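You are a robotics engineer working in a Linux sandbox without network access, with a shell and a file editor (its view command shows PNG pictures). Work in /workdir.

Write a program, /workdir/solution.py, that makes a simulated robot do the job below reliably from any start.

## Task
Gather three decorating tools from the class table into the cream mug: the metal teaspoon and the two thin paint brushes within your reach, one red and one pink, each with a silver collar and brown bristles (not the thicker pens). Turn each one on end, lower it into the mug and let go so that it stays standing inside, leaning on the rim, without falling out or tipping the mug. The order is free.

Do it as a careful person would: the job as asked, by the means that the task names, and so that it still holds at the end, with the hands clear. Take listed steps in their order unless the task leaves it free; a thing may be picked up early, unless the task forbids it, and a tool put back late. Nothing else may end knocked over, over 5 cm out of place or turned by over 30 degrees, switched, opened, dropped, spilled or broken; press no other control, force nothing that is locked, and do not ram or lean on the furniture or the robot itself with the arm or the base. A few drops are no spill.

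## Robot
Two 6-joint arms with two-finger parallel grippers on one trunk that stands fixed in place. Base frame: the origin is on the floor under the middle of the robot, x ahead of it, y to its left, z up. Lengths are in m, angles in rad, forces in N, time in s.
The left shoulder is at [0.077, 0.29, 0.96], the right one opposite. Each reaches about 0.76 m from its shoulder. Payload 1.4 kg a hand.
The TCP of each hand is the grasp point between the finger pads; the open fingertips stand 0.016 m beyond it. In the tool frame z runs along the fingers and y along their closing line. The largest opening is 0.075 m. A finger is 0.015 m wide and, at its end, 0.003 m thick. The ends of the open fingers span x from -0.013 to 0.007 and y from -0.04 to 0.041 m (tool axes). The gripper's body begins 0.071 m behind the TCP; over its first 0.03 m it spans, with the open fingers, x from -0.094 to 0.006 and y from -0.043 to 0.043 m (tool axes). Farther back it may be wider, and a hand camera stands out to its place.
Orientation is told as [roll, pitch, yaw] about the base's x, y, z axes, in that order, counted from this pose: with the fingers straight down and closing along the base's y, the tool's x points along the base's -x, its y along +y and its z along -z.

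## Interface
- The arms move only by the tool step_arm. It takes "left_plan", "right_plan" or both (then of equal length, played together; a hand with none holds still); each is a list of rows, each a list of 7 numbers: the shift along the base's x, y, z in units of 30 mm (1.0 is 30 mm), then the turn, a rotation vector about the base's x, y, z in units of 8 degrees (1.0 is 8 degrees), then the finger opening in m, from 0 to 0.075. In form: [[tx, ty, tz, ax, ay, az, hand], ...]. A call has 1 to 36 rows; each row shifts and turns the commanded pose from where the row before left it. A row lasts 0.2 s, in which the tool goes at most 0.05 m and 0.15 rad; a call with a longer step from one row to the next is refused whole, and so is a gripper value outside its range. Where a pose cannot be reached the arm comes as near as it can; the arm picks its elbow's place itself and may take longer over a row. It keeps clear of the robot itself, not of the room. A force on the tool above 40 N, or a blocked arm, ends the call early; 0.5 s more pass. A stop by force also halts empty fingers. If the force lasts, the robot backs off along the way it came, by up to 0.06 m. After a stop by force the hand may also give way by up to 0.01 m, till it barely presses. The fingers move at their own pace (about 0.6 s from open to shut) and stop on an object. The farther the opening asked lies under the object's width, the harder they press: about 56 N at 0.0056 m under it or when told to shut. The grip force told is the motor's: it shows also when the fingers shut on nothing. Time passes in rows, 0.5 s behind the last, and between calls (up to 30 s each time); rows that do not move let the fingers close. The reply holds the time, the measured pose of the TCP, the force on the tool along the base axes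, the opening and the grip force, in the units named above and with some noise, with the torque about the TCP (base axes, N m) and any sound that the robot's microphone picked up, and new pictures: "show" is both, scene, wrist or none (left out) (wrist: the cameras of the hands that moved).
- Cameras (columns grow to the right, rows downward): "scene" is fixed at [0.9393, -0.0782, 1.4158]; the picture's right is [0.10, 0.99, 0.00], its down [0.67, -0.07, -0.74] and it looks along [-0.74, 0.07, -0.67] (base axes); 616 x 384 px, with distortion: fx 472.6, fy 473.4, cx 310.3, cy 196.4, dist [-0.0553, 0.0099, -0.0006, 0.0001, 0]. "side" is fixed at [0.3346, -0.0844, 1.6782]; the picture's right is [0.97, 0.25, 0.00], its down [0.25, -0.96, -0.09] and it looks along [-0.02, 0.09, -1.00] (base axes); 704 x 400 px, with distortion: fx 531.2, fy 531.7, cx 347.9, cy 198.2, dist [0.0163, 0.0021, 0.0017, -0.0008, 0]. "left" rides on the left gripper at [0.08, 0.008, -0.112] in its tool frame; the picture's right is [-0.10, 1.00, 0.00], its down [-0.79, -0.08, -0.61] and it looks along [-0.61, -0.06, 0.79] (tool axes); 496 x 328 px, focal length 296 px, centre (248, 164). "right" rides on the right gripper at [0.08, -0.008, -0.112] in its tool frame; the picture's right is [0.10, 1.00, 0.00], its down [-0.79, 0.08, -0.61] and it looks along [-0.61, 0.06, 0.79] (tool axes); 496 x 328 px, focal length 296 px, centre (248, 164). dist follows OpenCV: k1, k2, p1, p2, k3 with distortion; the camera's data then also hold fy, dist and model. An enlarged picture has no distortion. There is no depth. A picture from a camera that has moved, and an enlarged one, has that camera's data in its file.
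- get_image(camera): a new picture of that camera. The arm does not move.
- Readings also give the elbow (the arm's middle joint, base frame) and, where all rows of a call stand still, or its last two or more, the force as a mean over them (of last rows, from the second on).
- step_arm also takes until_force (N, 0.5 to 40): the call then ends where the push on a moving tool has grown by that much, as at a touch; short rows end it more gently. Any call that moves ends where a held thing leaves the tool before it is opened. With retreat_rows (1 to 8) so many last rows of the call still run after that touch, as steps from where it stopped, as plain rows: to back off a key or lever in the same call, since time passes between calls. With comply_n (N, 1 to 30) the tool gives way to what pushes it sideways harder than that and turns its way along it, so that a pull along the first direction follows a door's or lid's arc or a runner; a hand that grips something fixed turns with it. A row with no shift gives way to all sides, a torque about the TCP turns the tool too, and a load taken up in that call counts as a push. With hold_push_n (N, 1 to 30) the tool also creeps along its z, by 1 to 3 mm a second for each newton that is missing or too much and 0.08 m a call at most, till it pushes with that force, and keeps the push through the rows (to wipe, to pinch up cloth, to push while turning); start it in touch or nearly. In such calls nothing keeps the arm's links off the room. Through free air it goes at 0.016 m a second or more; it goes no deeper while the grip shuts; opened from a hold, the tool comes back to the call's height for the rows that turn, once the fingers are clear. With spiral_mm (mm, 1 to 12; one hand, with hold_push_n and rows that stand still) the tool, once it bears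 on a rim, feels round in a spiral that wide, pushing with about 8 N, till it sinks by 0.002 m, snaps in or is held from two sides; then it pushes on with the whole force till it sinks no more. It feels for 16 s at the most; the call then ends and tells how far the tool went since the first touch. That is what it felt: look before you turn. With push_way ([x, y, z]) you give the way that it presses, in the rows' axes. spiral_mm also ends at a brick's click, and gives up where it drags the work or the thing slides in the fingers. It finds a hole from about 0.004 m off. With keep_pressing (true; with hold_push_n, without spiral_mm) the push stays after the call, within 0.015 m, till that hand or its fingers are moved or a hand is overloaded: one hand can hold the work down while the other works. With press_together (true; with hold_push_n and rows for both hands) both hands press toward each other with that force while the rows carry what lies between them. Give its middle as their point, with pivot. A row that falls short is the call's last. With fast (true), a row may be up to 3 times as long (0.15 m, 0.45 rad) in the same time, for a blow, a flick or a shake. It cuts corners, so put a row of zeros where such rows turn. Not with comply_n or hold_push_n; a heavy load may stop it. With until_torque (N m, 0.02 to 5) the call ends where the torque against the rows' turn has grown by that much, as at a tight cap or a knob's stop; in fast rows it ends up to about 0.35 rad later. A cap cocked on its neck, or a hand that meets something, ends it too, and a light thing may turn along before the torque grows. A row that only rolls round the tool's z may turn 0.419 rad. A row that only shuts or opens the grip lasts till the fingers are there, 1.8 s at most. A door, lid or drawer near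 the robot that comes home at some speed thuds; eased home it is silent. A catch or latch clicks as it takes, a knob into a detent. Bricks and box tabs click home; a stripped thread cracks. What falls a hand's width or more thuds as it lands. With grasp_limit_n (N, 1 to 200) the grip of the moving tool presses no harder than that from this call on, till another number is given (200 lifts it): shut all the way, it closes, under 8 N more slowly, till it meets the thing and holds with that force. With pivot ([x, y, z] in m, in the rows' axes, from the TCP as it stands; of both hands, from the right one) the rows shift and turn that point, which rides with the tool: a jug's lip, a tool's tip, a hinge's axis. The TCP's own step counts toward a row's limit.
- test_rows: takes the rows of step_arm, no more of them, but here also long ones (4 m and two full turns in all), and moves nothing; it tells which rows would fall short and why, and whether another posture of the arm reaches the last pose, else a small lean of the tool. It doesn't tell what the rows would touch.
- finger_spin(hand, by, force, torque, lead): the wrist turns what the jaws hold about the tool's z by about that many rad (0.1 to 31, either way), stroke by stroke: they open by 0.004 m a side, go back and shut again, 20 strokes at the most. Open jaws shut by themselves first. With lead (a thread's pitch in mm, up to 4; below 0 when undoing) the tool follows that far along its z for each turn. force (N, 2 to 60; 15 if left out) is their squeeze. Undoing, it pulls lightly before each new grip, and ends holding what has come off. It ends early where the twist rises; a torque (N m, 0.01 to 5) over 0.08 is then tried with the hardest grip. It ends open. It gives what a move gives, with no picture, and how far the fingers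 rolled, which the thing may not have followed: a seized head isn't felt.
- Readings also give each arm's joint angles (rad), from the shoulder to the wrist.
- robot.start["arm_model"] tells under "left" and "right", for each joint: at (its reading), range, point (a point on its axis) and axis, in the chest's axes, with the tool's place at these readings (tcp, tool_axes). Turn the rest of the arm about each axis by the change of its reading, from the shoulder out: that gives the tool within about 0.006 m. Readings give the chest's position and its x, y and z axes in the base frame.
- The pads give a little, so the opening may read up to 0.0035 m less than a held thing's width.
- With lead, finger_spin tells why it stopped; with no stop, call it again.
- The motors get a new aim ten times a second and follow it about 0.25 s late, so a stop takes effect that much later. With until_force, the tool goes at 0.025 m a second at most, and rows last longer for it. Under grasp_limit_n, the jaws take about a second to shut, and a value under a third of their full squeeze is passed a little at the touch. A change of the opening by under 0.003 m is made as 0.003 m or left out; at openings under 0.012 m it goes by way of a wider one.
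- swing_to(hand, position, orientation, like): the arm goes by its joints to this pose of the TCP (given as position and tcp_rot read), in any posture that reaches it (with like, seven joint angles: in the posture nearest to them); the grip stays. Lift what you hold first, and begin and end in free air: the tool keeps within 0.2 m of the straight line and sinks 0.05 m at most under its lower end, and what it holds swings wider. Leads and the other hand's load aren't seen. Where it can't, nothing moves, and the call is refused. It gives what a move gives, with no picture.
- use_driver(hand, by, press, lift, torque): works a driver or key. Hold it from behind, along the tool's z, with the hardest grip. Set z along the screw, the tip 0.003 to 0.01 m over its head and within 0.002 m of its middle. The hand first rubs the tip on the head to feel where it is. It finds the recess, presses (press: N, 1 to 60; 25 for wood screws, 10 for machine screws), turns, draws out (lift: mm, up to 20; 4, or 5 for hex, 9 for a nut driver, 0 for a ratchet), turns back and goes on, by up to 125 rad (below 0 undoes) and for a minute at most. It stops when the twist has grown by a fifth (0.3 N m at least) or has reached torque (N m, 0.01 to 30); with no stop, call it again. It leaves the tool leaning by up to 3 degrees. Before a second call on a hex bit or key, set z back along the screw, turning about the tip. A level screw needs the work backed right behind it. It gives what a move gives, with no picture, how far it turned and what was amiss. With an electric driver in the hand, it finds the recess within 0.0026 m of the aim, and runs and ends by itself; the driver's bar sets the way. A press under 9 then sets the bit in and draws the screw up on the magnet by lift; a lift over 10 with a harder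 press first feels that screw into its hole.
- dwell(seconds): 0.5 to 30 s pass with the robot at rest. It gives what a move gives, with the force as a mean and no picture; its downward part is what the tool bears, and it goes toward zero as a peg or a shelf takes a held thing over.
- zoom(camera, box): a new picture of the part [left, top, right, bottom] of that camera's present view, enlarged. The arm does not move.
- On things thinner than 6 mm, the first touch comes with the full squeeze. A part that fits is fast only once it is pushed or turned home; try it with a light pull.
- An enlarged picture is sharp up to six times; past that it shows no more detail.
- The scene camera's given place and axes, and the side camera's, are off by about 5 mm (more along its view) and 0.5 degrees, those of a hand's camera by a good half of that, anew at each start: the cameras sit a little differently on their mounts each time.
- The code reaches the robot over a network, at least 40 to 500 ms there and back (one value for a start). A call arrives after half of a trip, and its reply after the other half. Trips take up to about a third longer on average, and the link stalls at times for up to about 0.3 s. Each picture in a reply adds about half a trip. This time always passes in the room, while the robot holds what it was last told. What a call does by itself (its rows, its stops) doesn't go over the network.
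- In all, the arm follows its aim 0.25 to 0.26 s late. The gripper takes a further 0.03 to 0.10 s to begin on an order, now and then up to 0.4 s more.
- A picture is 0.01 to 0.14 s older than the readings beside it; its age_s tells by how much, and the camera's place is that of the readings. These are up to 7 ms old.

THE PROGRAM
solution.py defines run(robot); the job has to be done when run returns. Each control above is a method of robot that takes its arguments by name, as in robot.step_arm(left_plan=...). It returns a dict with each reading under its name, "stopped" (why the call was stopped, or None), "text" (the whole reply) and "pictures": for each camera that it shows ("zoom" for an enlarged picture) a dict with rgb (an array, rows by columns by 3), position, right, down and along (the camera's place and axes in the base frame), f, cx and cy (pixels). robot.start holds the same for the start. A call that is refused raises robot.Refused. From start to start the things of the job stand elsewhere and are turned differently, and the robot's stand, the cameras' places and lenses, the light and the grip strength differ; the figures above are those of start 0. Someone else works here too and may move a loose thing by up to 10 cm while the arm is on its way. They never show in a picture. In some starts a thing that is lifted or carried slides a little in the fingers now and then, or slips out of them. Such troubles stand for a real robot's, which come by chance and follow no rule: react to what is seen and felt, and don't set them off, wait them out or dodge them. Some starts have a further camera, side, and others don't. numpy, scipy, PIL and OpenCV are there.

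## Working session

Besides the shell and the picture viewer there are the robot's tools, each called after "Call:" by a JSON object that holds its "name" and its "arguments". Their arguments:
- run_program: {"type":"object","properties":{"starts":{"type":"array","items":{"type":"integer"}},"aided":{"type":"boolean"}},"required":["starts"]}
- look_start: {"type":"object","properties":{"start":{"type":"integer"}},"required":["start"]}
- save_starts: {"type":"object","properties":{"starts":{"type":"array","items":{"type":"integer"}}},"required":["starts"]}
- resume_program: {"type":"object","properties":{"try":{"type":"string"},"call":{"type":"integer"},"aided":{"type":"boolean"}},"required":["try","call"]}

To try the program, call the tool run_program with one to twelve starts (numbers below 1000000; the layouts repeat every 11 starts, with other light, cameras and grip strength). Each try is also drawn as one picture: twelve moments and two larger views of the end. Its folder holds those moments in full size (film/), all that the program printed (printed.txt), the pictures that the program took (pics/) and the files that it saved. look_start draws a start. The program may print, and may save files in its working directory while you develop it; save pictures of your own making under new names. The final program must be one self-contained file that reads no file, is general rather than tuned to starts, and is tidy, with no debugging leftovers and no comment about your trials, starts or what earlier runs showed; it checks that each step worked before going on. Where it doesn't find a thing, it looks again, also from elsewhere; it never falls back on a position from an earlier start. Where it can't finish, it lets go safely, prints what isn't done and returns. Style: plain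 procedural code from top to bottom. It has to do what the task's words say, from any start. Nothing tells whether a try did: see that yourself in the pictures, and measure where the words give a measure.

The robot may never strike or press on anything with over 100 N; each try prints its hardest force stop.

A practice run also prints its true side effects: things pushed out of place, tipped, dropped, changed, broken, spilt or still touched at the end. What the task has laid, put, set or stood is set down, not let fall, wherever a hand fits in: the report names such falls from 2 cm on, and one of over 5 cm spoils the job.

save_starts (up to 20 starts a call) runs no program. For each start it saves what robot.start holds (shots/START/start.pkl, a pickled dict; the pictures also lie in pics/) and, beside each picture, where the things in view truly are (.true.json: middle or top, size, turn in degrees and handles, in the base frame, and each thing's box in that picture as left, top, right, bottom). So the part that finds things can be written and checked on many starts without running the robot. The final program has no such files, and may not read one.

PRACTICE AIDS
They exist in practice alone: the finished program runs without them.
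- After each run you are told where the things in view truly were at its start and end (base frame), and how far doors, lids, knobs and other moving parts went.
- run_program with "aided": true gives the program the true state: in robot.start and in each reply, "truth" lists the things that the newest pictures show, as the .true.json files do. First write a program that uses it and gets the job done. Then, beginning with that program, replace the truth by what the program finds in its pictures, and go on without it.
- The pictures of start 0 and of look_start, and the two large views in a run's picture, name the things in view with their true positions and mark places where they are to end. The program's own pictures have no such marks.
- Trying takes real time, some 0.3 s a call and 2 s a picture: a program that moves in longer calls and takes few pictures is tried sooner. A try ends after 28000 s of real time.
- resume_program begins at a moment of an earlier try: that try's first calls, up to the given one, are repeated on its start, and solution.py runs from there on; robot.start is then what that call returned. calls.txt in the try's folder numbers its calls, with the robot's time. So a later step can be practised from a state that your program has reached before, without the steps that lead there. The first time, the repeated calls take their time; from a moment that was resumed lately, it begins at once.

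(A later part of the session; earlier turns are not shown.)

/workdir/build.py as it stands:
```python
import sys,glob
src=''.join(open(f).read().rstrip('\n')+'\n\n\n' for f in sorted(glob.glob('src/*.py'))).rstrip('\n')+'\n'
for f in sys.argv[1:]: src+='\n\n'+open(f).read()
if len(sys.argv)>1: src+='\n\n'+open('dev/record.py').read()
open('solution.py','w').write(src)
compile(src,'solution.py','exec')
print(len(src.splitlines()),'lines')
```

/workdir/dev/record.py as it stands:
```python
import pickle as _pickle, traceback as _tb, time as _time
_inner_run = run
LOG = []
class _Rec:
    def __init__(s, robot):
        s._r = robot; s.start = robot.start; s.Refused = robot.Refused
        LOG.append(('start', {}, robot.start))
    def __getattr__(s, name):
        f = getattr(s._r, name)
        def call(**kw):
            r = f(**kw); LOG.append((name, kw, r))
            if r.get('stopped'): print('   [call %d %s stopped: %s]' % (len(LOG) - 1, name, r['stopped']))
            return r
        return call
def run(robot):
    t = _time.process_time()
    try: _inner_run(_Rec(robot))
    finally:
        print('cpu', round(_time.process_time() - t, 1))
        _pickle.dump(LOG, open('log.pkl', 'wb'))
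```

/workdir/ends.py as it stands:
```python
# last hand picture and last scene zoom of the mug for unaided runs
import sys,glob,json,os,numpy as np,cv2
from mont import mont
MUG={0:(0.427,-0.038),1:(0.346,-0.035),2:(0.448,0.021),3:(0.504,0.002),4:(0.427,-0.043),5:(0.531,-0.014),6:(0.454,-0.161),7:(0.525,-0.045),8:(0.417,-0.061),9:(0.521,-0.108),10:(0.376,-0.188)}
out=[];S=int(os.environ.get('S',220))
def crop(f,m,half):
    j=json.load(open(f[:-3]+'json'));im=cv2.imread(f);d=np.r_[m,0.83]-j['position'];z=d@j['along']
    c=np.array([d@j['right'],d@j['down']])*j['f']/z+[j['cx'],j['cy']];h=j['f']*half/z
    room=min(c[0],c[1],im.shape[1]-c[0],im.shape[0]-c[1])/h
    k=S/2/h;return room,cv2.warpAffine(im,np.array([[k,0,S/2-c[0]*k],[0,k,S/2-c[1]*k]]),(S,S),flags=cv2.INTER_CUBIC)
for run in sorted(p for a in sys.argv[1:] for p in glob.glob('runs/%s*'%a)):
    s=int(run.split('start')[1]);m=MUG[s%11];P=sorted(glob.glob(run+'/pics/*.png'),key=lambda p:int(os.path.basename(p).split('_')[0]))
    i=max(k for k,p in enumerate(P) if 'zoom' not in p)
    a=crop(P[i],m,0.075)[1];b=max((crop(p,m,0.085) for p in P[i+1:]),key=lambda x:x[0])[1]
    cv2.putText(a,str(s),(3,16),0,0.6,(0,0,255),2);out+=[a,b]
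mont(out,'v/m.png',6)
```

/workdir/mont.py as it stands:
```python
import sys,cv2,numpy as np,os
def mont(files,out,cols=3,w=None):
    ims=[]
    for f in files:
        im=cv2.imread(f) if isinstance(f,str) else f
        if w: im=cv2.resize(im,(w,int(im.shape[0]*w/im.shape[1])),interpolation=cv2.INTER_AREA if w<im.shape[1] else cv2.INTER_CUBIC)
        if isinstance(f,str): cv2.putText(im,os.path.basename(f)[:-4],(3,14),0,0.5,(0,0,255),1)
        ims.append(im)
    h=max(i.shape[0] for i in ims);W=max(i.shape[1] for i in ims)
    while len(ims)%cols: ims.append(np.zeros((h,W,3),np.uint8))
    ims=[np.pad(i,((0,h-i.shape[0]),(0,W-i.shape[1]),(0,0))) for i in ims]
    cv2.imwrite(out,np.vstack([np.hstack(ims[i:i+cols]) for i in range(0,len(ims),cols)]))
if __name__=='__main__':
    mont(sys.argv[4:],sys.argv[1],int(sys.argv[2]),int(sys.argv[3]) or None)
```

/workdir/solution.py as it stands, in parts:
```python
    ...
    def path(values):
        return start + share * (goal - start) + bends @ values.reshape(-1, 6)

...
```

View /workdir/v/m.png

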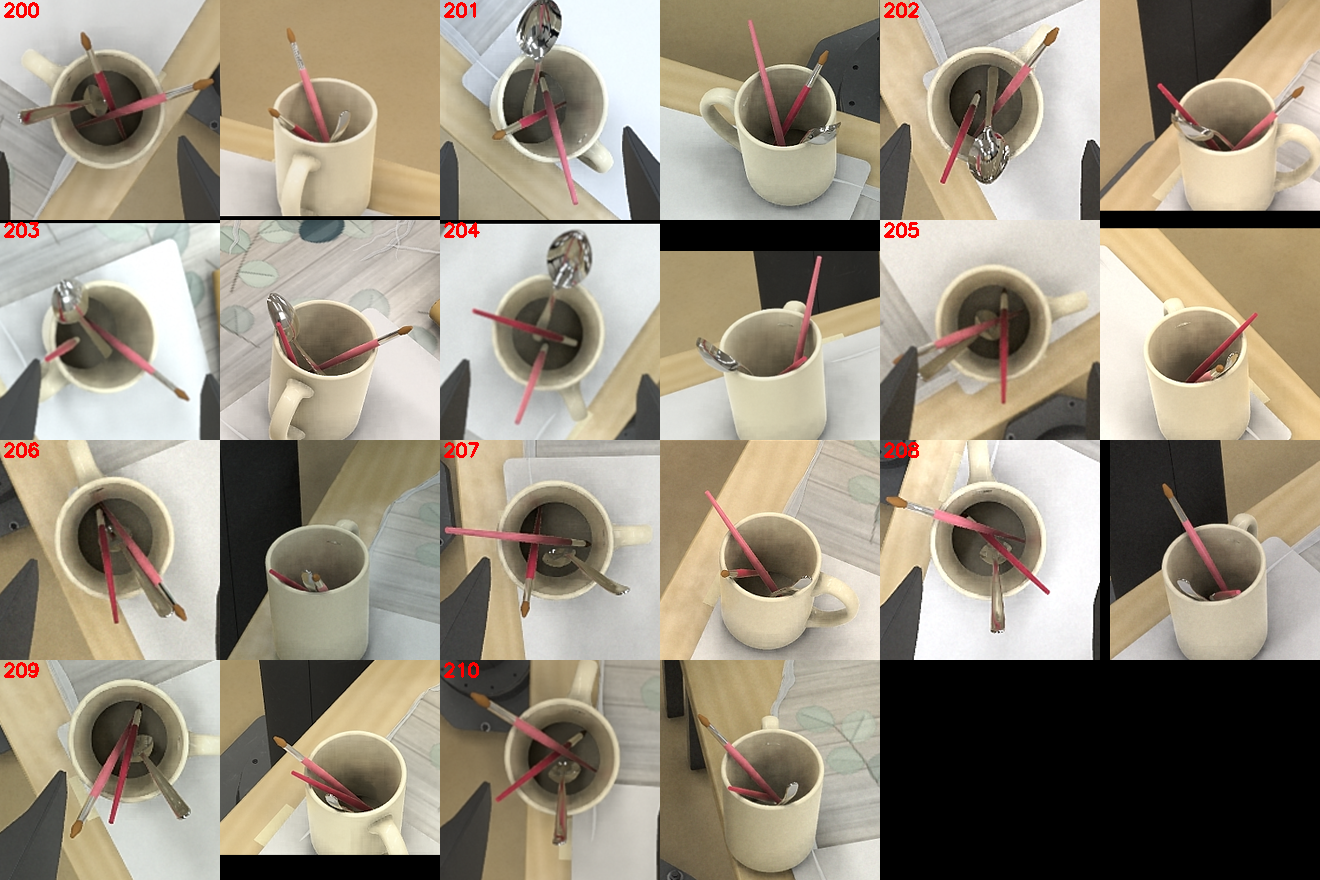

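Call:
{"name": "run_program", "arguments": {"starts": [311,422,533,644,755,866,977,1088,1199,1310,1421,1532]}}

```text
start 311: the program ran to its end; ended at 278 s after 170 calls; force stops 0; side effects: none; picture: runs/025_start311/film.png
truly, at the start (base frame, m): paint brush middle [0.515, 0.319, 0.733], turned 16.0 degrees; desk mug top [0.504, 0.002, 0.739], turned -91.0 degrees; paint brush middle [0.522, 0.15, 0.733], turned -166.0 degrees; teaspoon middle [0.581, -0.177, 0.739], turned -172.0 degrees; mug middle [0.504, -0.016, 0.779], turned -91.0 degrees; work mat middle [0.583, -0.076, 0.731], turned 0.0 degrees; white paper sheet middle [0.579, 0.478, 0.73], its own corners [[0.487, 0.348, 0.73], [0.677, 0.353, 0.73], [0.671, 0.608, 0.73], [0.481, 0.603, 0.73]], 100% lying open; wooden rolling pin middle [0.71, -0.079, 0.743], turned 80.0 degrees
truly, at the end (base frame, m): paint brush middle [0.483, -0.013, 0.81], turned 60.0 degrees; desk mug top [0.504, 0.003, 0.739], turned -91.0 degrees; paint brush middle [0.514, 0.0, 0.795], turned 27.0 degrees; teaspoon middle [0.495, 0.026, 0.805], turned 116.0 degrees
truly, parts that move: cupcake box lid turns from 0 (shut) to 125 (open) degrees: -0 at the start, -0 to -0 on the way, -0 at the end; plain cupcake box lid turns from 0 (shut) to 125 (open) degrees: 143.2 at the start, 143.2 to 143.2 on the way, 143.2 at the end
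The teaspoon and both brushes stand in the mug.

start 422: the program ran to its end; ended at 264 s after 158 calls; force stops 0; side effects: none; picture: runs/025_start422/film.png
truly, at the start (base frame, m): paint brush middle [0.298, 0.215, 0.733], turned 13.0 degrees; desk mug top [0.427, -0.043, 0.739], turned 70.0 degrees; paint brush middle [0.372, 0.072, 0.733], turned 51.0 degrees; teaspoon middle [0.523, -0.142, 0.739], turned -66.0 degrees; mug middle [0.433, -0.026, 0.779], turned 70.0 degrees; fluted pastry cutter middle [0.391, 0.312, 0.748], turned 45.0 degrees; large round pastry cutter middle [0.469, 0.266, 0.745], turned 45.0 degrees; dusting pouch middle [0.335, 0.353, 0.78], turned 125.0 degrees; cornflour pot middle [0.335, 0.353, 0.749], turned 45.0 degrees; dusting pouch middle [0.617, 0.152, 0.774], turned 85.0 degrees; glass ramekin middle [0.557, 0.303, 0.749], turned 45.0 degrees; work mat middle [0.537, -0.066, 0.731], turned 45.0 degrees; cornflour pot middle [0.617, 0.152, 0.749], turned 45.0 degrees; buttercream tub lid middle [0.467, 0.424, 0.772], turned 145.0 degrees; white paper sheet middle [0.142, 0.323, 0.73], its own corners [[0.17, 0.166, 0.73], [0.3, 0.304, 0.73], [0.115, 0.48, 0.73], [-0.015, 0.342, 0.73]], 100% lying open; buttercream tub middle [0.467, 0.424, 0.751], turned 145.0 degrees
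truly, at the end (base frame, m): paint brush middle [0.415, -0.036, 0.802], turned 141.0 degrees; desk mug top [0.428, -0.042, 0.739], turned 71.0 degrees; paint brush middle [0.433, -0.031, 0.795], turned 23.0 degrees; teaspoon middle [0.449, -0.056, 0.805], turned -38.0 degrees; cupcake box lid middle [0.266, 0.518, 0.793], turned to -0.0 degrees (shut 0.0, open 125.0); plain cupcake middle [0.259, 0.574, 0.763], turned -145.0 degrees; plain cupcake middle [0.202, 0.519, 0.763], turned 138.0 degrees; cupcake box middle [0.258, 0.518, 0.765], turned 44.0 degrees; plain cupcake middle [0.314, 0.517, 0.763], turned 9.0 degrees; plain cupcake middle [0.257, 0.462, 0.763], turned -68.0 degrees; large mint fondant bag middle [0.011, 0.677, 0.74], turned 135.0 degrees; wooden rolling pin middle [0.001, 0.473, 0.743], turned 49.0 degrees; dusting pouch middle [0.335, 0.353, 0.78], turned 125.0 degrees; gel pen middle [0.463, 0.605, 0.735], turned 37.0 degrees
truly, parts that move: cupcake box lid turns from 0 (shut) to 125 (open) degrees: -0 at the start, -0 to -0 on the way, -0 at the end
The teaspoon and both brushes stand in the mug.

start 533: the program ran to its end; ended at 395 s after 241 calls; force stops 0; side effects: none; picture: runs/025_start533/film.png
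truly, at the start (base frame, m): paint brush middle [0.339, 0.177, 0.733], turned 56.0 degrees; desk mug top [0.531, -0.014, 0.739], turned -118.0 degrees; paint brush middle [0.475, 0.175, 0.733], turned -70.0 degrees; teaspoon middle [0.646, -0.147, 0.739], turned -175.0 degrees; dusting pouch middle [0.406, 0.353, 0.78], turned 125.0 degrees; fluted pastry cutter middle [0.462, 0.312, 0.748], turned 45.0 degrees; cornflour pot middle [0.406, 0.353, 0.749], turned 45.0 degrees; large round pastry cutter middle [0.54, 0.266, 0.745], turned 45.0 degrees; plain cupcake middle [0.328, 0.462, 0.763], turned -68.0 degrees; buttercream tub lid middle [0.538, 0.424, 0.772], turned 145.0 degrees; white paper sheet middle [0.213, 0.323, 0.73], its own corners [[0.24, 0.166, 0.73], [0.371, 0.304, 0.73], [0.186, 0.48, 0.73], [0.055, 0.342, 0.73]], 100% lying open; buttercream tub middle [0.538, 0.424, 0.751], turned 145.0 degrees; cupcake box lid middle [0.337, 0.518, 0.793], turned to -0.0 degrees (shut 0.0, open 125.0); glass ramekin middle [0.628, 0.303, 0.749], turned 45.0 degrees; cupcake box middle [0.329, 0.518, 0.765], turned 44.0 degrees; plain cupcake middle [0.273, 0.519, 0.763], turned 138.0 degrees
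truly, at the end (base frame, m): paint brush middle [0.53, -0.026, 0.803], turned -83.0 degrees; desk mug top [0.531, -0.012, 0.739], turned -118.0 degrees; paint brush middle [0.547, -0.01, 0.796], turned -114.0 degrees; teaspoon middle [0.518, 0.005, 0.81], turned 140.0 degrees; cupcake box lid middle [0.337, 0.518, 0.793], turned to -0.0 degrees (shut 0.0, open 125.0); plain cupcake middle [0.273, 0.519, 0.763], turned 138.0 degrees; plain cupcake middle [0.33, 0.574, 0.763], turned -145.0 degrees; cupcake box middle [0.329, 0.518, 0.765], turned 44.0 degrees; plain cupcake middle [0.328, 0.462, 0.763], turned -68.0 degrees; large mint fondant bag middle [0.082, 0.677, 0.74], turned 135.0 degrees; wooden rolling pin middle [0.072, 0.473, 0.743], turned 49.0 degrees; mobile phone middle [-0.005, 0.508, 0.734], turned 49.0 degrees; dusting pouch middle [0.053, 0.842, 0.776], turned 165.0 degrees
truly, parts that move: cupcake box lid turns from 0 (shut) to 125 (open) degrees: -0 at the start, -0 to -0 on the way, -0 at the end
The teaspoon: it no longer lay where it had been seen.
The teaspoon: it had to be laid down nearer first.
The teaspoon and both brushes stand in the mug.

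start 644: the program ran to its end; ended at 283 s after 174 calls; force stops 0; side effects: none; picture: runs/025_start644/film.png
truly, at the start (base frame, m): paint brush middle [0.47, 0.178, 0.733], turned 14.0 degrees; desk mug top [0.454, -0.161, 0.739], turned 146.0 degrees; paint brush middle [0.527, 0.034, 0.733], turned 40.0 degrees; teaspoon middle [0.454, -0.271, 0.739], turned 164.0 degrees; mug middle [0.439, -0.151, 0.779], turned 146.0 degrees; wooden rolling pin middle [0.485, 0.584, 0.743], turned 4.0 degrees; white paper sheet middle [0.479, 0.378, 0.73], its own corners [[0.387, 0.248, 0.73], [0.577, 0.253, 0.73], [0.571, 0.508, 0.73], [0.381, 0.503, 0.73]], 100% lying open; mobile phone middle [0.456, 0.662, 0.734], turned 4.0 degrees; work mat middle [0.483, -0.176, 0.731], turned 0.0 degrees; plain cupcake middle [0.66, 0.474, 0.763], turned 93.0 degrees; wooden rolling pin middle [0.61, -0.179, 0.743], turned 80.0 degrees; plain cupcake middle [0.658, 0.395, 0.763], turned -113.0 degrees; mobile phone middle [0.449, 0.802, 0.734], turned -1.0 degrees; cupcake box lid middle [0.704, 0.429, 0.793], turned to -0.0 degrees (shut 0.0, open 125.0); cupcake box middle [0.699, 0.434, 0.765], turned -1.0 degrees; dusting pouch middle [0.637, 0.263, 0.78], turned 80.0 degrees
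truly, at the end (base frame, m): paint brush middle [0.454, -0.134, 0.811], turned -69.0 degrees; desk mug top [0.454, -0.161, 0.739], turned 147.0 degrees; paint brush middle [0.436, -0.142, 0.804], turned -64.0 degrees; teaspoon middle [0.46, -0.185, 0.805], turned -86.0 degrees
truly, parts that move: cupcake box lid turns from 0 (shut) to 125 (open) degrees: -0 at the start, -0 to -0 on the way, -0 at the end
The teaspoon and both brushes stand in the mug.

start 755: the program ran to its end; ended at 274 s after 174 calls; force stops 0; side effects: none; picture: runs/025_start755/film.png
truly, at the start (base frame, m): paint brush middle [0.556, 0.253, 0.733], turned 173.0 degrees; desk mug top [0.525, -0.045, 0.739], turned -106.0 degrees; paint brush middle [0.531, 0.138, 0.733], turned 44.0 degrees; teaspoon middle [0.564, -0.322, 0.738], turned -79.0 degrees; mug middle [0.52, -0.062, 0.779], turned -106.0 degrees; wooden rolling pin middle [0.585, 0.634, 0.743], turned 4.0 degrees; white paper sheet middle [0.579, 0.428, 0.73], its own corners [[0.487, 0.298, 0.73], [0.677, 0.303, 0.73], [0.671, 0.558, 0.73], [0.481, 0.553, 0.73]], 100% lying open; mobile phone middle [0.556, 0.712, 0.734], turned 4.0 degrees; work mat middle [0.583, -0.126, 0.731], turned 0.0 degrees; mobile phone middle [0.549, 0.852, 0.734], turned -1.0 degrees
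truly, at the end (base frame, m): paint brush middle [0.516, -0.032, 0.804], turned 88.0 degrees; desk mug top [0.525, -0.045, 0.739], turned -106.0 degrees; paint brush middle [0.523, -0.053, 0.794], turned 91.0 degrees; teaspoon middle [0.544, -0.057, 0.803], turned 153.0 degrees
truly, parts that move: plain cupcake box lid turns from 0 (shut) to 125 (open) degrees: 143.2 at the start, 143.2 to 143.2 on the way, 143.2 at the end; cupcake box lid turns from 0 (shut) to 125 (open) degrees: -0 at the start, -0 to -0 on the way, -0 at the end
The teaspoon and both brushes stand in the mug.

start 866: the program ran to its end; ended at 338 s after 198 calls; force stops 0; side effects: none; picture: runs/025_start866/film.png
truly, at the start (base frame, m): paint brush middle [0.262, 0.193, 0.733], turned 60.0 degrees; desk mug top [0.417, -0.061, 0.739], turned 134.0 degrees; paint brush middle [0.37, 0.17, 0.733], turned -177.0 degrees; teaspoon middle [0.575, -0.1, 0.739], turned 65.0 degrees; dusting pouch middle [0.335, 0.353, 0.78], turned 125.0 degrees; mug middle [0.405, -0.048, 0.779], turned 134.0 degrees; fluted pastry cutter middle [0.391, 0.312, 0.748], turned 45.0 degrees; cornflour pot middle [0.335, 0.353, 0.749], turned 45.0 degrees; large round pastry cutter middle [0.469, 0.266, 0.745], turned 45.0 degrees; white paper sheet middle [0.142, 0.323, 0.73], its own corners [[0.17, 0.166, 0.73], [0.3, 0.304, 0.73], [0.115, 0.48, 0.73], [-0.015, 0.342, 0.73]], 100% lying open; buttercream tub lid middle [0.467, 0.424, 0.772], turned 145.0 degrees; glass ramekin middle [0.557, 0.303, 0.749], turned 45.0 degrees; cupcake box lid middle [0.266, 0.518, 0.793], turned to -0.0 degrees (shut 0.0, open 125.0); buttercream tub middle [0.467, 0.424, 0.751], turned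 145.0 degrees; work mat middle [0.537, -0.066, 0.731], turned 45.0 degrees; dusting pouch middle [0.617, 0.152, 0.774], turned 85.0 degrees
truly, at the end (base frame, m): paint brush middle [0.405, -0.06, 0.803], turned -161.0 degrees; desk mug top [0.42, -0.063, 0.739], turned 134.0 degrees; paint brush middle [0.428, -0.06, 0.794], turned -167.0 degrees; teaspoon middle [0.44, -0.074, 0.803], turned 161.0 degrees; cupcake box lid middle [0.266, 0.518, 0.793], turned to -0.0 degrees (shut 0.0, open 125.0); plain cupcake middle [0.259, 0.574, 0.763], turned -145.0 degrees; plain cupcake middle [0.202, 0.519, 0.763], turned 138.0 degrees; cupcake box middle [0.258, 0.518, 0.765], turned 44.0 degrees; plain cupcake middle [0.314, 0.517, 0.763], turned 9.0 degrees; large mint fondant bag middle [0.011, 0.677, 0.74], turned 135.0 degrees; wooden rolling pin middle [0.001, 0.473, 0.743], turned 49.0 degrees; dusting pouch middle [0.335, 0.353, 0.78], turned 125.0 degrees; gel pen middle [0.463, 0.605, 0.735], turned 37.0 degrees
truly, parts that move: cupcake box lid turns from 0 (shut) to 125 (open) degrees: -0 at the start, -0 to -0 on the way, -0 at the end
The teaspoon: the fingers did not close squarely on it.
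The teaspoon: the fingers did not close squarely on it.
The teaspoon and both brushes stand in the mug.

start 977: the program ran to its end; ended at 354 s after 212 calls; force stops 0; side effects: none; picture: runs/025_start977/film.png
truly, at the start (base frame, m): paint brush middle [0.492, 0.172, 0.733], turned -28.0 degrees; desk mug top [0.521, -0.108, 0.739], turned 3.0 degrees; paint brush middle [0.585, 0.023, 0.733], turned -161.0 degrees; teaspoon middle [0.627, -0.235, 0.739], turned 88.0 degrees; mug middle [0.539, -0.107, 0.779], turned 3.0 degrees; work mat middle [0.583, -0.176, 0.731], turned 0.0 degrees; white paper sheet middle [0.579, 0.378, 0.73], its own corners [[0.487, 0.248, 0.73], [0.677, 0.253, 0.73], [0.671, 0.508, 0.73], [0.481, 0.503, 0.73]], 100% lying open; dusting pouch middle [0.737, 0.263, 0.78], turned 80.0 degrees; wooden rolling pin middle [0.71, -0.179, 0.743], turned 80.0 degrees; fluted pastry cutter middle [0.747, 0.194, 0.748], turned 0.0 degrees; cornflour pot middle [0.737, 0.263, 0.749], turned 0.0 degrees; large round pastry cutter middle [0.77, 0.107, 0.745], turned 0.0 degrees
truly, at the end (base frame, m): paint brush middle [0.514, -0.096, 0.803], turned -72.0 degrees; desk mug top [0.524, -0.108, 0.739], turned 5.0 degrees; paint brush middle [0.524, -0.087, 0.802], turned 86.0 degrees; teaspoon middle [0.547, -0.096, 0.804], turned -122.0 degrees
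truly, parts that move: plain cupcake box lid turns from 0 (shut) to 125 (open) degrees: 143.2 at the start, 143.2 to 143.2 on the way, 143.2 at the end; cupcake box lid turns from 0 (shut) to 125 (open) degrees: -0 at the start, -0 to -0 on the way, -0 at the end
The teaspoon: the fingers did not close squarely on it.
The teaspoon: it had to be laid down nearer first.
The teaspoon: the fingers did not close squarely on it.
The teaspoon and both brushes stand in the mug.

start 1088: the program ran to its end; ended at 276 s after 170 calls; force stops 0; side effects: none; picture: runs/025_start1088/film.png
truly, at the start (base frame, m): paint brush middle [0.412, 0.157, 0.733], turned 178.0 degrees; desk mug top [0.376, -0.188, 0.739], turned 118.0 degrees; paint brush middle [0.424, -0.008, 0.733], turned 32.0 degrees; teaspoon middle [0.485, -0.291, 0.739], turned 84.0 degrees; mug middle [0.368, -0.172, 0.779], turned 118.0 degrees; work mat middle [0.433, -0.226, 0.731], turned 0.0 degrees; white paper sheet middle [0.429, 0.328, 0.73], its own corners [[0.337, 0.198, 0.73], [0.527, 0.203, 0.73], [0.521, 0.458, 0.73], [0.331, 0.453, 0.73]], 100% lying open; wooden rolling pin middle [0.435, 0.534, 0.743], turned 4.0 degrees; wooden rolling pin middle [0.56, -0.229, 0.743], turned 80.0 degrees; mobile phone middle [0.406, 0.612, 0.734], turned 4.0 degrees; dusting pouch middle [0.644, -0.128, 0.774], turned 40.0 degrees; plain cupcake middle [0.61, 0.424, 0.763], turned 93.0 degrees; yellow fondant bag middle [0.647, -0.269, 0.74], turned 2.0 degrees; plain cupcake middle [0.608, 0.345, 0.763], turned -113.0 degrees; cornflour pot middle [0.644, -0.128, 0.749], turned 0.0 degrees; cupcake box lid middle [0.654, 0.379, 0.793], turned to -0.0 degrees (shut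 0.0, open 125.0)
truly, at the end (base frame, m): paint brush middle [0.373, -0.216, 0.815], turned 71.0 degrees; desk mug top [0.376, -0.188, 0.739], turned 118.0 degrees; paint brush middle [0.383, -0.185, 0.794], turned -146.0 degrees; teaspoon middle [0.384, -0.167, 0.802], turned -104.0 degrees; mobile phone middle [0.406, 0.612, 0.734], turned 4.0 degrees; wooden rolling pin middle [0.435, 0.534, 0.743], turned 4.0 degrees; mobile phone middle [0.399, 0.752, 0.734], turned -1.0 degrees
truly, parts that move: cupcake box lid turns from 0 (shut) to 125 (open) degrees: -0 at the start, -0 to -0 on the way, -0 at the end; plain cupcake box lid turns from 0 (shut) to 125 (open) degrees: 143.2 at the start, 143.2 to 143.2 on the way, 143.2 at the end
The teaspoon and both brushes stand in the mug.

start 1199: the program ran to its end; ended at 392 s after 188 calls; force stops 0; side effects: none; picture: runs/025_start1199/film.png
truly, at the start (base frame, m): paint brush middle [0.29, 0.136, 0.733], turned 59.0 degrees; desk mug top [0.428, -0.025, 0.739], turned 20.0 degrees; paint brush middle [0.397, 0.128, 0.733], turned 47.0 degrees; teaspoon middle [0.532, -0.138, 0.739], turned 7.0 degrees; mug middle [0.445, -0.019, 0.779], turned 20.0 degrees; dusting pouch middle [0.335, 0.353, 0.78], turned 125.0 degrees; work mat middle [0.537, -0.066, 0.731], turned 45.0 degrees; fluted pastry cutter middle [0.391, 0.312, 0.748], turned 45.0 degrees; large round pastry cutter middle [0.469, 0.266, 0.745], turned 45.0 degrees; cornflour pot middle [0.335, 0.353, 0.749], turned 45.0 degrees; white paper sheet middle [0.142, 0.323, 0.73], its own corners [[0.17, 0.166, 0.73], [0.3, 0.304, 0.73], [0.115, 0.48, 0.73], [-0.015, 0.342, 0.73]], 100% lying open;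 dusting pouch middle [0.617, 0.152, 0.774], turned 85.0 degrees; glass ramekin middle [0.557, 0.303, 0.749], turned 45.0 degrees; buttercream tub lid middle [0.467, 0.424, 0.772], turned 145.0 degrees; wooden rolling pin middle [0.629, 0.022, 0.743], turned 125.0 degrees; cornflour pot middle [0.617, 0.152, 0.749], turned 45.0 degrees
truly, at the end (base frame, m): paint brush middle [0.421, -0.037, 0.803], turned -141.0 degrees; desk mug top [0.428, -0.023, 0.739], turned 21.0 degrees; paint brush middle [0.436, -0.021, 0.794], turned -151.0 degrees; teaspoon middle [0.426, 0.0, 0.803], turned -85.0 degrees; cupcake box lid middle [0.266, 0.518, 0.793], turned to -0.0 degrees (shut 0.0, open 125.0); plain cupcake middle [0.259, 0.574, 0.763], turned -145.0 degrees; plain cupcake middle [0.202, 0.519, 0.763], turned 138.0 degrees; cupcake box middle [0.258, 0.518, 0.765], turned 44.0 degrees; plain cupcake middle [0.314, 0.517, 0.763], turned 9.0 degrees; plain cupcake middle [0.257, 0.462, 0.763], turned -68.0 degrees; wooden rolling pin middle [0.001, 0.473, 0.743], turned 49.0 degrees; dusting pouch middle [0.335, 0.353, 0.78], turned 125.0 degrees; gel pen middle [0.463, 0.605, 0.735], turned 37.0 degrees
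truly, parts that move: cupcake box lid turns from 0 (shut) to 125 (open) degrees: -0 at the start, -0 to -0 on the way, -0 at the end
The pink brush: it no longer lay where it had been seen.
The teaspoon and both brushes stand in the mug.

start 1310: the program ran to its end; ended at 272 s after 171 calls; force stops 0; side effects: none; picture: runs/025_start1310/film.png
truly, at the start (base frame, m): paint brush middle [0.306, 0.213, 0.733], turned 7.0 degrees; desk mug top [0.346, -0.035, 0.738], turned 122.0 degrees; paint brush middle [0.409, 0.127, 0.733], turned -107.0 degrees; teaspoon middle [0.517, -0.127, 0.739], turned 119.0 degrees; mug middle [0.335, -0.018, 0.778], turned 122.0 degrees; dusting pouch middle [0.335, 0.353, 0.78], turned 125.0 degrees; work mat middle [0.537, -0.066, 0.731], turned 45.0 degrees; fluted pastry cutter middle [0.391, 0.312, 0.748], turned 45.0 degrees; large round pastry cutter middle [0.469, 0.266, 0.745], turned 45.0 degrees; cornflour pot middle [0.335, 0.353, 0.749], turned 45.0 degrees; white paper sheet middle [0.142, 0.323, 0.73], its own corners [[0.17, 0.166, 0.73], [0.3, 0.304, 0.73], [0.115, 0.48, 0.73], [-0.015, 0.342, 0.73]], 100% lying open; wooden rolling pin middle [0.629, 0.022, 0.743], turned 125.0 degrees; dusting pouch middle [0.617, 0.152, 0.774], turned 85.0 degrees; glass ramekin middle [0.557, 0.303, 0.749], turned 45.0 degrees; buttercream tub lid middle [0.467, 0.424, 0.772], turned 145.0 degrees; plain cupcake middle [0.257, 0.462, 0.763], turned -68.0 degrees
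truly, at the end (base frame, m): paint brush middle [0.326, -0.036, 0.803], turned -133.0 degrees; paint brush middle [0.332, -0.046, 0.796], turned 106.0 degrees; teaspoon middle [0.339, -0.026, 0.797], turned 78.0 degrees; cupcake box lid middle [0.266, 0.518, 0.793], turned to -0.0 degrees (shut 0.0, open 125.0); plain cupcake middle [0.259, 0.574, 0.763], turned -145.0 degrees; plain cupcake middle [0.202, 0.519, 0.763], turned 138.0 degrees; cupcake box middle [0.258, 0.518, 0.765], turned 44.0 degrees; plain cupcake middle [0.314, 0.517, 0.763], turned 9.0 degrees; plain cupcake middle [0.257, 0.462, 0.763], turned -68.0 degrees; large mint fondant bag middle [0.011, 0.677, 0.74], turned 135.0 degrees; wooden rolling pin middle [0.001, 0.473, 0.743], turned 49.0 degrees; dusting pouch middle [0.335, 0.353, 0.78], turned 125.0 degrees
truly, parts that move: cupcake box lid turns from 0 (shut) to 125 (open) degrees: -0 at the start, -0 to -0 on the way, -0 at the end
The teaspoon and both brushes stand in the mug.

start 1421: the program ran to its end; ended at 300 s after 174 calls; force stops 0; side effects: none; picture: runs/025_start1421/film.png
truly, at the start (base frame, m): paint brush middle [0.64, 0.139, 0.733], turned 89.0 degrees; desk mug top [0.448, 0.021, 0.739], turned -45.0 degrees; paint brush middle [0.535, 0.17, 0.733], turned -156.0 degrees; teaspoon middle [0.346, -0.149, 0.739], turned -173.0 degrees; work mat middle [0.429, -0.113, 0.731], turned -45.0 degrees; mug middle [0.461, 0.009, 0.779], turned -45.0 degrees; wooden rolling pin middle [0.517, -0.205, 0.743], turned 35.0 degrees; yellow fondant bag middle [0.55, -0.294, 0.74], turned -43.0 degrees; dusting pouch middle [0.647, -0.192, 0.774], turned -5.0 degrees; cornflour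 pot middle [0.647, -0.192, 0.749], turned -45.0 degrees; plain cupcake box lid middle [0.375, -0.577, 0.862], turned to 143.2 degrees (shut 0.0, open 125.0)
truly, at the end (base frame, m): paint brush middle [0.439, 0.034, 0.803], turned 95.0 degrees; desk mug top [0.448, 0.021, 0.739], turned -45.0 degrees; paint brush middle [0.449, 0.032, 0.795], turned 47.0 degrees; teaspoon middle [0.471, 0.02, 0.803], turned -172.0 degrees; plain cupcake box lid middle [0.375, -0.577, 0.862], turned to 143.2 degrees (shut 0.0, open 125.0); plain cupcake middle [0.346, -0.689, 0.763], turned -45.0 degrees; plain cupcake middle [0.348, -0.768, 0.763], turned 109.0 degrees; plain cupcake box middle [0.387, -0.728, 0.765], turned 2.0 degrees; plain cupcake middle [0.425, -0.687, 0.763], turned 32.0 degrees
truly, parts that move: plain cupcake box lid turns from 0 (shut) to 125 (open) degrees: 143.2 at the start, 143.2 to 143.2 on the way, 143.2 at the end; cupcake box lid turns from 0 (shut) to 125 (open) degrees: -0 at the start, -0 to -0 on the way, -0 at the end
The teaspoon and both brushes stand in the mug.

start 1532: the program ran to its end; ended at 284 s after 164 calls; force stops 0; side effects: none; picture: runs/025_start1532/film.png
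truly, at the start (base frame, m): paint brush middle [0.515, 0.319, 0.733], turned 16.0 degrees; desk mug top [0.504, 0.002, 0.739], turned -91.0 degrees; paint brush middle [0.522, 0.15, 0.733], turned -166.0 degrees; teaspoon middle [0.581, -0.177, 0.739], turned -172.0 degrees; mug middle [0.504, -0.016, 0.779], turned -91.0 degrees; work mat middle [0.583, -0.076, 0.731], turned 0.0 degrees; white paper sheet middle [0.579, 0.478, 0.73], its own corners [[0.487, 0.348, 0.73], [0.677, 0.353, 0.73], [0.671, 0.608, 0.73], [0.481, 0.603, 0.73]], 100% lying open; dusting pouch middle [0.737, 0.363, 0.78], turned 80.0 degrees; fluted pastry cutter middle [0.747, 0.294, 0.748], turned 0.0 degrees; cornflour pot middle [0.737, 0.363, 0.749], turned 0.0 degrees; wooden rolling pin middle [0.71, -0.079, 0.743], turned 80.0 degrees; large round pastry cutter middle [0.77, 0.207, 0.745], turned 0.0 degrees
truly, at the end (base frame, m): paint brush middle [0.49, 0.009, 0.802], turned -1.0 degrees; desk mug top [0.505, 0.003, 0.739], turned -90.0 degrees; paint brush middle [0.497, -0.009, 0.796], turned -69.0 degrees; teaspoon middle [0.511, 0.021, 0.811], turned 71.0 degrees
truly, parts that move: plain cupcake box lid turns from 0 (shut) to 125 (open) degrees: 143.2 at the start, 143.2 to 143.2 on the way, 143.2 at the end; cupcake box lid turns from 0 (shut) to 125 (open) degrees: -0 at the start, -0 to -0 on the way, -0 at the end
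The teaspoon and both brushes stand in the mug.
```

```bash
cd /workdir && python3 ends.py 025
```

```text
(no output)
```

View /workdir/v/m.png

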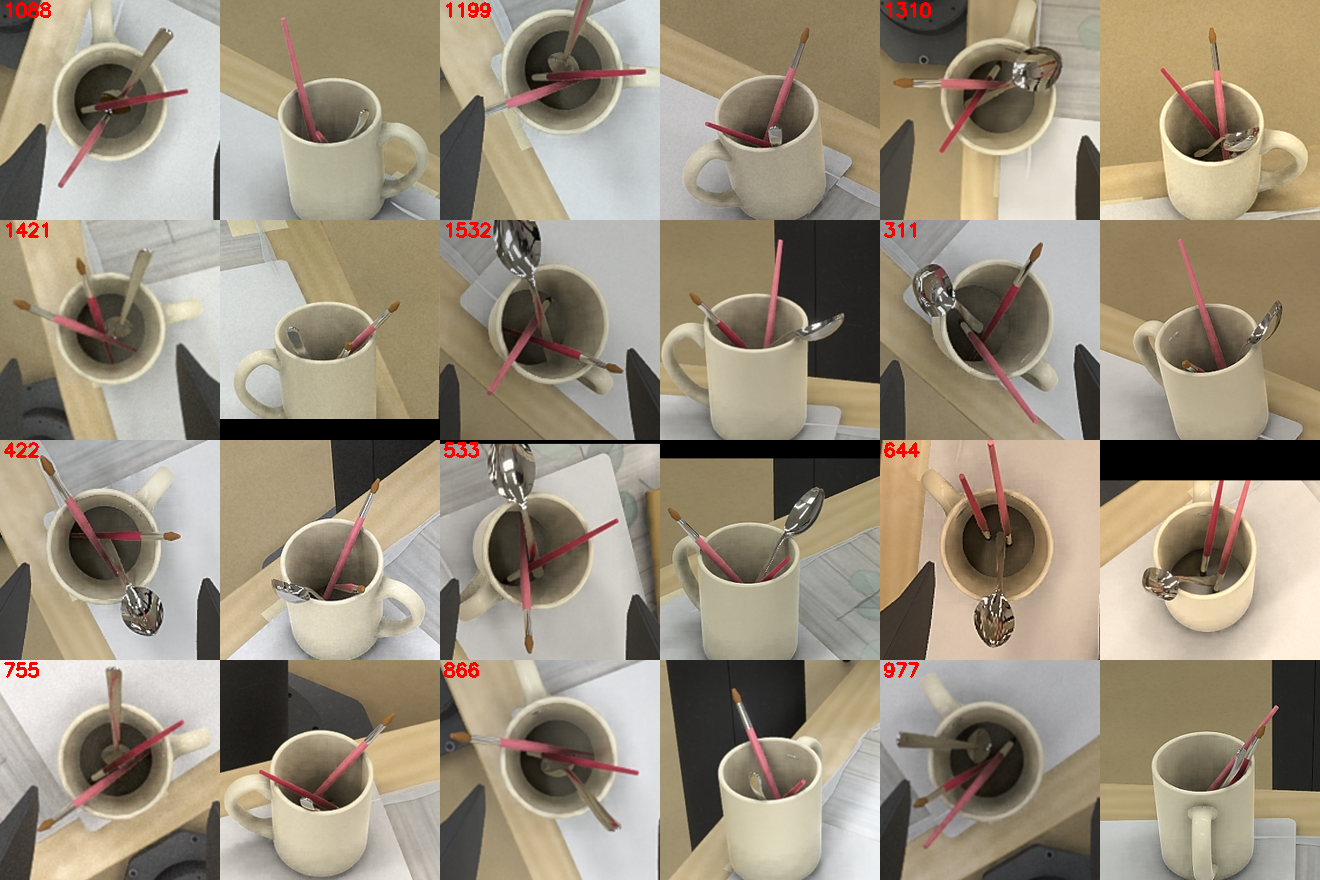

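```bash
cd /workdir && cp solution.py dev/backup/solution_024.py && python3 build.py dev/trace.py
```

```text
1560 lines
```

Call:
{"name": "run_program", "arguments": {"starts": [866,977,207,210], "aided": true}}

```text
start 866: the program ran to its end; ended at 285 s after 170 calls; force stops 0; side effects: none; picture: runs/026_start866/film.png
truly, at the start (base frame, m): paint brush middle [0.262, 0.193, 0.733], turned 60.0 degrees; desk mug top [0.417, -0.061, 0.739], turned 134.0 degrees; paint brush middle [0.37, 0.17, 0.733], turned -177.0 degrees; teaspoon middle [0.575, -0.1, 0.739], turned 65.0 degrees; dusting pouch middle [0.335, 0.353, 0.78], turned 125.0 degrees; mug middle [0.405, -0.048, 0.779], turned 134.0 degrees; fluted pastry cutter middle [0.391, 0.312, 0.748], turned 45.0 degrees; cornflour pot middle [0.335, 0.353, 0.749], turned 45.0 degrees; large round pastry cutter middle [0.469, 0.266, 0.745], turned 45.0 degrees; white paper sheet middle [0.142, 0.323, 0.73], its own corners [[0.17, 0.166, 0.73], [0.3, 0.304, 0.73], [0.115, 0.48, 0.73], [-0.015, 0.342, 0.73]], 100% lying open; buttercream tub lid middle [0.467, 0.424, 0.772], turned 145.0 degrees; glass ramekin middle [0.557, 0.303, 0.749], turned 45.0 degrees; cupcake box lid middle [0.266, 0.518, 0.793], turned to -0.0 degrees (shut 0.0, open 125.0); buttercream tub middle [0.467, 0.424, 0.751], turned 145.0 degrees; work mat middle [0.537, -0.066, 0.731], turned 45.0 degrees; dusting pouch middle [0.617, 0.152, 0.774], turned 85.0 degrees
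truly, at the end (base frame, m): paint brush middle [0.402, -0.066, 0.804], turned -133.0 degrees; desk mug top [0.418, -0.061, 0.739], turned 134.0 degrees; paint brush middle [0.426, -0.059, 0.794], turned -169.0 degrees; teaspoon middle [0.439, -0.071, 0.804], turned 148.0 degrees; cupcake box lid middle [0.266, 0.518, 0.793], turned to -0.0 degrees (shut 0.0, open 125.0); plain cupcake middle [0.259, 0.574, 0.763], turned -145.0 degrees; plain cupcake middle [0.202, 0.519, 0.763], turned 138.0 degrees; cupcake box middle [0.258, 0.518, 0.765], turned 44.0 degrees; plain cupcake middle [0.314, 0.517, 0.763], turned 9.0 degrees; large mint fondant bag middle [0.011, 0.677, 0.74], turned 135.0 degrees; dusting pouch middle [0.335, 0.353, 0.78], turned 125.0 degrees; wooden rolling pin middle [0.001, 0.473, 0.743], turned 49.0 degrees; gel pen middle [0.463, 0.605, 0.735], turned 37.0 degrees
truly, parts that move: cupcake box lid turns from 0 (shut) to 125 (open) degrees: -0 at the start, -0 to -0 on the way, -0 at the end
.
teas r handle t31 r0 h0.54 n0.43 o7.2 m3 held0.55 d4 o7.2 m0 held0.51 d4 o7.2 m0 m0 L12 T2:0.20
The red brush: it no longer lay where it had been seen.
red  l tail t-10 r0 h0.94 n0.04 h0.00
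red  l tail t-10 r0 h0.91 n0.50 o2.7 m0 held0.83 d13 o2.9 m1 held0.80 d4 o2.7 m0 m0 L14 T2:0.14 R2:0.51
The teaspoon and both brushes stand in the mug.
pink l collar t17 r-16 h0.85 n0.79 o3.8 m1 held0.89 d6 o3.8 m0 held0.94 d3 o3.8 m1 m0 L17 T2:0.13 R2:0.38 P2:0.45
cpu 74.1

start 977: the program ran to its end; ended at 283 s after 168 calls; force stops 0; side effects: none; picture: runs/026_start977/film.png
truly, at the start (base frame, m): paint brush middle [0.492, 0.172, 0.733], turned -28.0 degrees; desk mug top [0.521, -0.108, 0.739], turned 3.0 degrees; paint brush middle [0.585, 0.023, 0.733], turned -161.0 degrees; teaspoon middle [0.627, -0.235, 0.739], turned 88.0 degrees; mug middle [0.539, -0.107, 0.779], turned 3.0 degrees; work mat middle [0.583, -0.176, 0.731], turned 0.0 degrees; white paper sheet middle [0.579, 0.378, 0.73], its own corners [[0.487, 0.248, 0.73], [0.677, 0.253, 0.73], [0.671, 0.508, 0.73], [0.481, 0.503, 0.73]], 100% lying open; dusting pouch middle [0.737, 0.263, 0.78], turned 80.0 degrees; wooden rolling pin middle [0.71, -0.179, 0.743], turned 80.0 degrees; fluted pastry cutter middle [0.747, 0.194, 0.748], turned 0.0 degrees; cornflour pot middle [0.737, 0.263, 0.749], turned 0.0 degrees; large round pastry cutter middle [0.77, 0.107, 0.745], turned 0.0 degrees
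truly, at the end (base frame, m): paint brush middle [0.501, -0.094, 0.811], turned -44.0 degrees; desk mug top [0.523, -0.108, 0.739], turned 3.0 degrees; paint brush middle [0.524, -0.1, 0.795], turned 94.0 degrees; teaspoon middle [0.537, -0.087, 0.805], turned 37.0 degrees
truly, parts that move: plain cupcake box lid turns from 0 (shut) to 125 (open) degrees: 143.2 at the start, 143.2 to 143.2 on the way, 143.2 at the end; cupcake box lid turns from 0 (shut) to 125 (open) degrees: -0 at the start, -0 to -0 on the way, -0 at the end
.
The teaspoon: it had to be laid down nearer first.
teas r neck t10 r14 h0.53 n0.59 o5.1
teas r bowl t31 r0 h0.43 n0.26 o27.2 m2 held0.34 d7 o27.2 m0 held0.32 d4 o27.2 m0 m2 L4 T2:0.20
red  r collar t31 r-4 h0.84 n0.80 o4.1 m1 held0.92 d7 o4.1 m1 held0.86 d3 o4.1 m1 m1 L10 T2:0.13 R2:0.54
The teaspoon and both brushes stand in the mug.
pink l tail t24 r0 h0.68 n0.67 o3.1 m1 held0.85 d5 o3.1 m0 held0.90 d2 o3.1 m1 m1 L15 T2:0.16 R2:0.41 P2:0.60
cpu 60.5

start 207: the program ran to its end; ended at 352 s after 218 calls; force stops 0; side effects: none; picture: runs/026_start207/film.png
truly, at the start (base frame, m): paint brush middle [0.492, 0.172, 0.733], turned -28.0 degrees; desk mug top [0.521, -0.108, 0.739], turned 3.0 degrees; paint brush middle [0.585, 0.023, 0.733], turned -161.0 degrees; teaspoon middle [0.627, -0.235, 0.739], turned 88.0 degrees; mug middle [0.539, -0.107, 0.779], turned 3.0 degrees; white paper sheet middle [0.579, 0.378, 0.73], its own corners [[0.487, 0.248, 0.73], [0.677, 0.253, 0.73], [0.671, 0.508, 0.73], [0.481, 0.503, 0.73]], 100% lying open; wooden rolling pin middle [0.585, 0.584, 0.743], turned 4.0 degrees; work mat middle [0.583, -0.176, 0.731], turned 0.0 degrees
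truly, at the end (base frame, m): paint brush middle [0.521, -0.094, 0.803], turned -113.0 degrees; desk mug top [0.523, -0.11, 0.739], turned 3.0 degrees; paint brush middle [0.519, -0.118, 0.795], turned -98.0 degrees; teaspoon middle [0.544, -0.124, 0.805], turned -21.0 degrees
truly, parts that move: plain cupcake box lid turns from 0 (shut) to 125 (open) degrees: 143.2 at the start, 143.2 to 143.2 on the way, 143.2 at the end; cupcake box lid turns from 0 (shut) to 125 (open) degrees: -0 at the start, -0 to -0 on the way, -0 at the end
.
The teaspoon: it had to be laid down nearer first.
teas r neck t10 r14 h0.53 n0.56 o4.9
teas r bowl t31 r0 h0.40 n0.41 o27.4 m1 held0.20 d6 o27.4 m0 held0.14 d2 o27.4 m0 m1 L5 T2:0.31
red  r collar t31 r-4 h0.87 n0.88 o4.1 m0 held0.87 d4 o4.1 m0 held0.88 d1 o4.1 m0 m0 L10 T2:0.27 R2:0.65
The teaspoon and both brushes stand in the mug.
pink l tail t24 r0 h0.70 n0.68 o2.9 m0 held0.85 d2 o2.9 m0 held0.80 d1 o2.9 m0 m1 L23 T2:0.21 R2:0.41 P2:0.39
cpu 79.3

start 210: the program ran to its end; ended at 321 s after 172 calls; force stops 0; side effects: none; picture: runs/026_start210/film.png
truly, at the start (base frame, m): paint brush middle [0.306, 0.213, 0.733], turned 7.0 degrees; desk mug top [0.346, -0.035, 0.738], turned 122.0 degrees; paint brush middle [0.409, 0.127, 0.733], turned -107.0 degrees; teaspoon middle [0.517, -0.127, 0.739], turned 119.0 degrees; mug middle [0.335, -0.018, 0.778], turned 122.0 degrees; dusting pouch middle [0.335, 0.353, 0.78], turned 125.0 degrees; fluted pastry cutter middle [0.391, 0.312, 0.748], turned 45.0 degrees; cornflour pot middle [0.335, 0.353, 0.749], turned 45.0 degrees; large round pastry cutter middle [0.469, 0.266, 0.745], turned 45.0 degrees; white paper sheet middle [0.142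, 0.323, 0.73], its own corners [[0.17, 0.166, 0.73], [0.3, 0.304, 0.73], [0.115, 0.48, 0.73], [-0.015, 0.342, 0.73]], 100% lying open; work mat middle [0.537, -0.066, 0.731], turned 45.0 degrees; plain cupcake middle [0.257, 0.462, 0.763], turned -68.0 degrees; buttercream tub lid middle [0.467, 0.424, 0.772], turned 145.0 degrees; glass ramekin middle [0.557, 0.303, 0.749], turned 45.0 degrees; dusting pouch middle [0.617, 0.152, 0.774], turned 85.0 degrees; buttercream tub middle [0.467, 0.424, 0.751], turned 145.0 degrees
truly, at the end (base frame, m): paint brush middle [0.345, -0.02, 0.801], turned 76.0 degrees; desk mug top [0.346, -0.035, 0.738], turned 121.0 degrees; paint brush middle [0.331, -0.029, 0.794], turned 30.0 degrees; teaspoon middle [0.334, -0.042, 0.797], turned -80.0 degrees; cupcake box lid middle [0.266, 0.518, 0.793], turned to -0.0 degrees (shut 0.0, open 125.0); plain cupcake middle [0.259, 0.574, 0.763], turned -145.0 degrees; plain cupcake middle [0.202, 0.519, 0.763], turned 138.0 degrees; cupcake box middle [0.258, 0.518, 0.765], turned 44.0 degrees; plain cupcake middle [0.314, 0.517, 0.763], turned 9.0 degrees; plain cupcake middle [0.257, 0.462, 0.763], turned -68.0 degrees; large mint fondant bag middle [0.011, 0.677, 0.74], turned 135.0 degrees; wooden rolling pin middle [0.001, 0.473, 0.743], turned 49.0 degrees; dusting pouch middle [0.335, 0.353, 0.78], turned 125.0 degrees; dusting pouch middle [-0.018, 0.842, 0.776], turned 165.0 degrees
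truly, parts that move: cupcake box lid turns from 0 (shut) to 125 (open) degrees: -0 at the start, -0 to -0 on the way, -0 at the end
.
teas l bowl t31 r0 h0.68 n0.45 o25.9 m2 held0.35 d14 o25.5 m0 held0.34 d4 o25.5 m0 m0 L2 T2:0.12
red  l tail t24 r0 h0.73 n0.70 o3.0 m1 held0.90 d6 o3.0 m0 held0.86 d4 o3.0 m0 m3 L18 T2:0.14 R2:0.64
The teaspoon and both brushes stand in the mug.
pink l collar t-17 r0 h0.79 n0.49 o4.1 m1 held0.60 d8 o4.1 m1 held0.61 d3 o4.1 m1 m0 L18 T2:0.11 R2:0.52 P2:0.45
cpu 76.9
```

```bash
cd /workdir && python3 build.py && cmp solution.py dev/backup/solution_024.py && cat > hp.py <<'E'
# hand pictures of an unaided run: hp.py run:first:last ...
import sys,glob,os,cv2,numpy as np
from mont import mont
out=[]
for a in sys.argv[1:]:
    run,i,j=a.split(':')
    P=[p for p in sorted(glob.glob('runs/%s/pics/*.png'%run),key=lambda p:int(os.path.basename(p).split('_')[0])) if 'left' in p or 'right' in p]
    for p in P[int(i):int(j)]:
        im=np.ascontiguousarray(cv2.imread(p)[:250,123:373]);im=cv2.resize(im,(220,220),interpolation=cv2.INTER_AREA);cv2.putText(im,run[9:]+' '+os.path.basename(p)[:5],(3,14),0,0.5,(0,0,255),1);out.append(im)
mont(out,'v/m.png',6)
E
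for r in 025_start866 025_start977 024_start207 024_start210; do ls runs/$r/pics | grep -v json | grep -v zoom | tr '\n' ' '; echo; done; python3 hp.py 025_start866:9:15 025_start977:9:15 025_start977:15:21 024_start207:9:15 024_start210:9:15  024_start210:15:21
```

```text
1487 lines
000_left.png 000_right.png 000_scene.png 000_side.png 012_left.png 015_left.png 017_left.png 022_right.png 024_right.png 027_right.png 031_right.png 042_right.png 045_right.png 068_left.png 071_left.png 093_right.png 096_right.png 129_right.png 140_left.png 143_left.png 176_right.png 187_left.png 190_left.png 222_right.png 
000_left.png 000_right.png 000_scene.png 000_side.png 012_left.png 014_left.png 017_left.png 022_right.png 025_right.png 028_right.png 030_right.png 034_right.png 045_right.png 048_right.png 071_right.png 074_right.png 101_right.png 104_right.png 125_right.png 128_right.png 156_right.png 166_left.png 170_left.png 199_right.png 209_right.png 212_right.png 239_right.png 
000_left.png 000_right.png 000_scene.png 000_side.png 018_left.png 020_left.png 024_left.png 028_right.png 032_right.png 034_right.png 037_right.png 041_right.png 059_right.png 062_right.png 091_right.png 094_right.png 128_right.png 145_right.png 148_right.png 180_right.png 197_left.png 200_left.png 233_right.png 
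000_left.png 000_right.png 000_scene.png 000_side.png 015_left.png 018_left.png 021_left.png 026_right.png 029_right.png 032_right.png 036_right.png 051_left.png 054_left.png 057_left.png 071_left.png 074_left.png 099_right.png 102_right.png 135_right.png 149_left.png 152_left.png 185_right.png 199_left.png 202_left.png 235_right.png 
```

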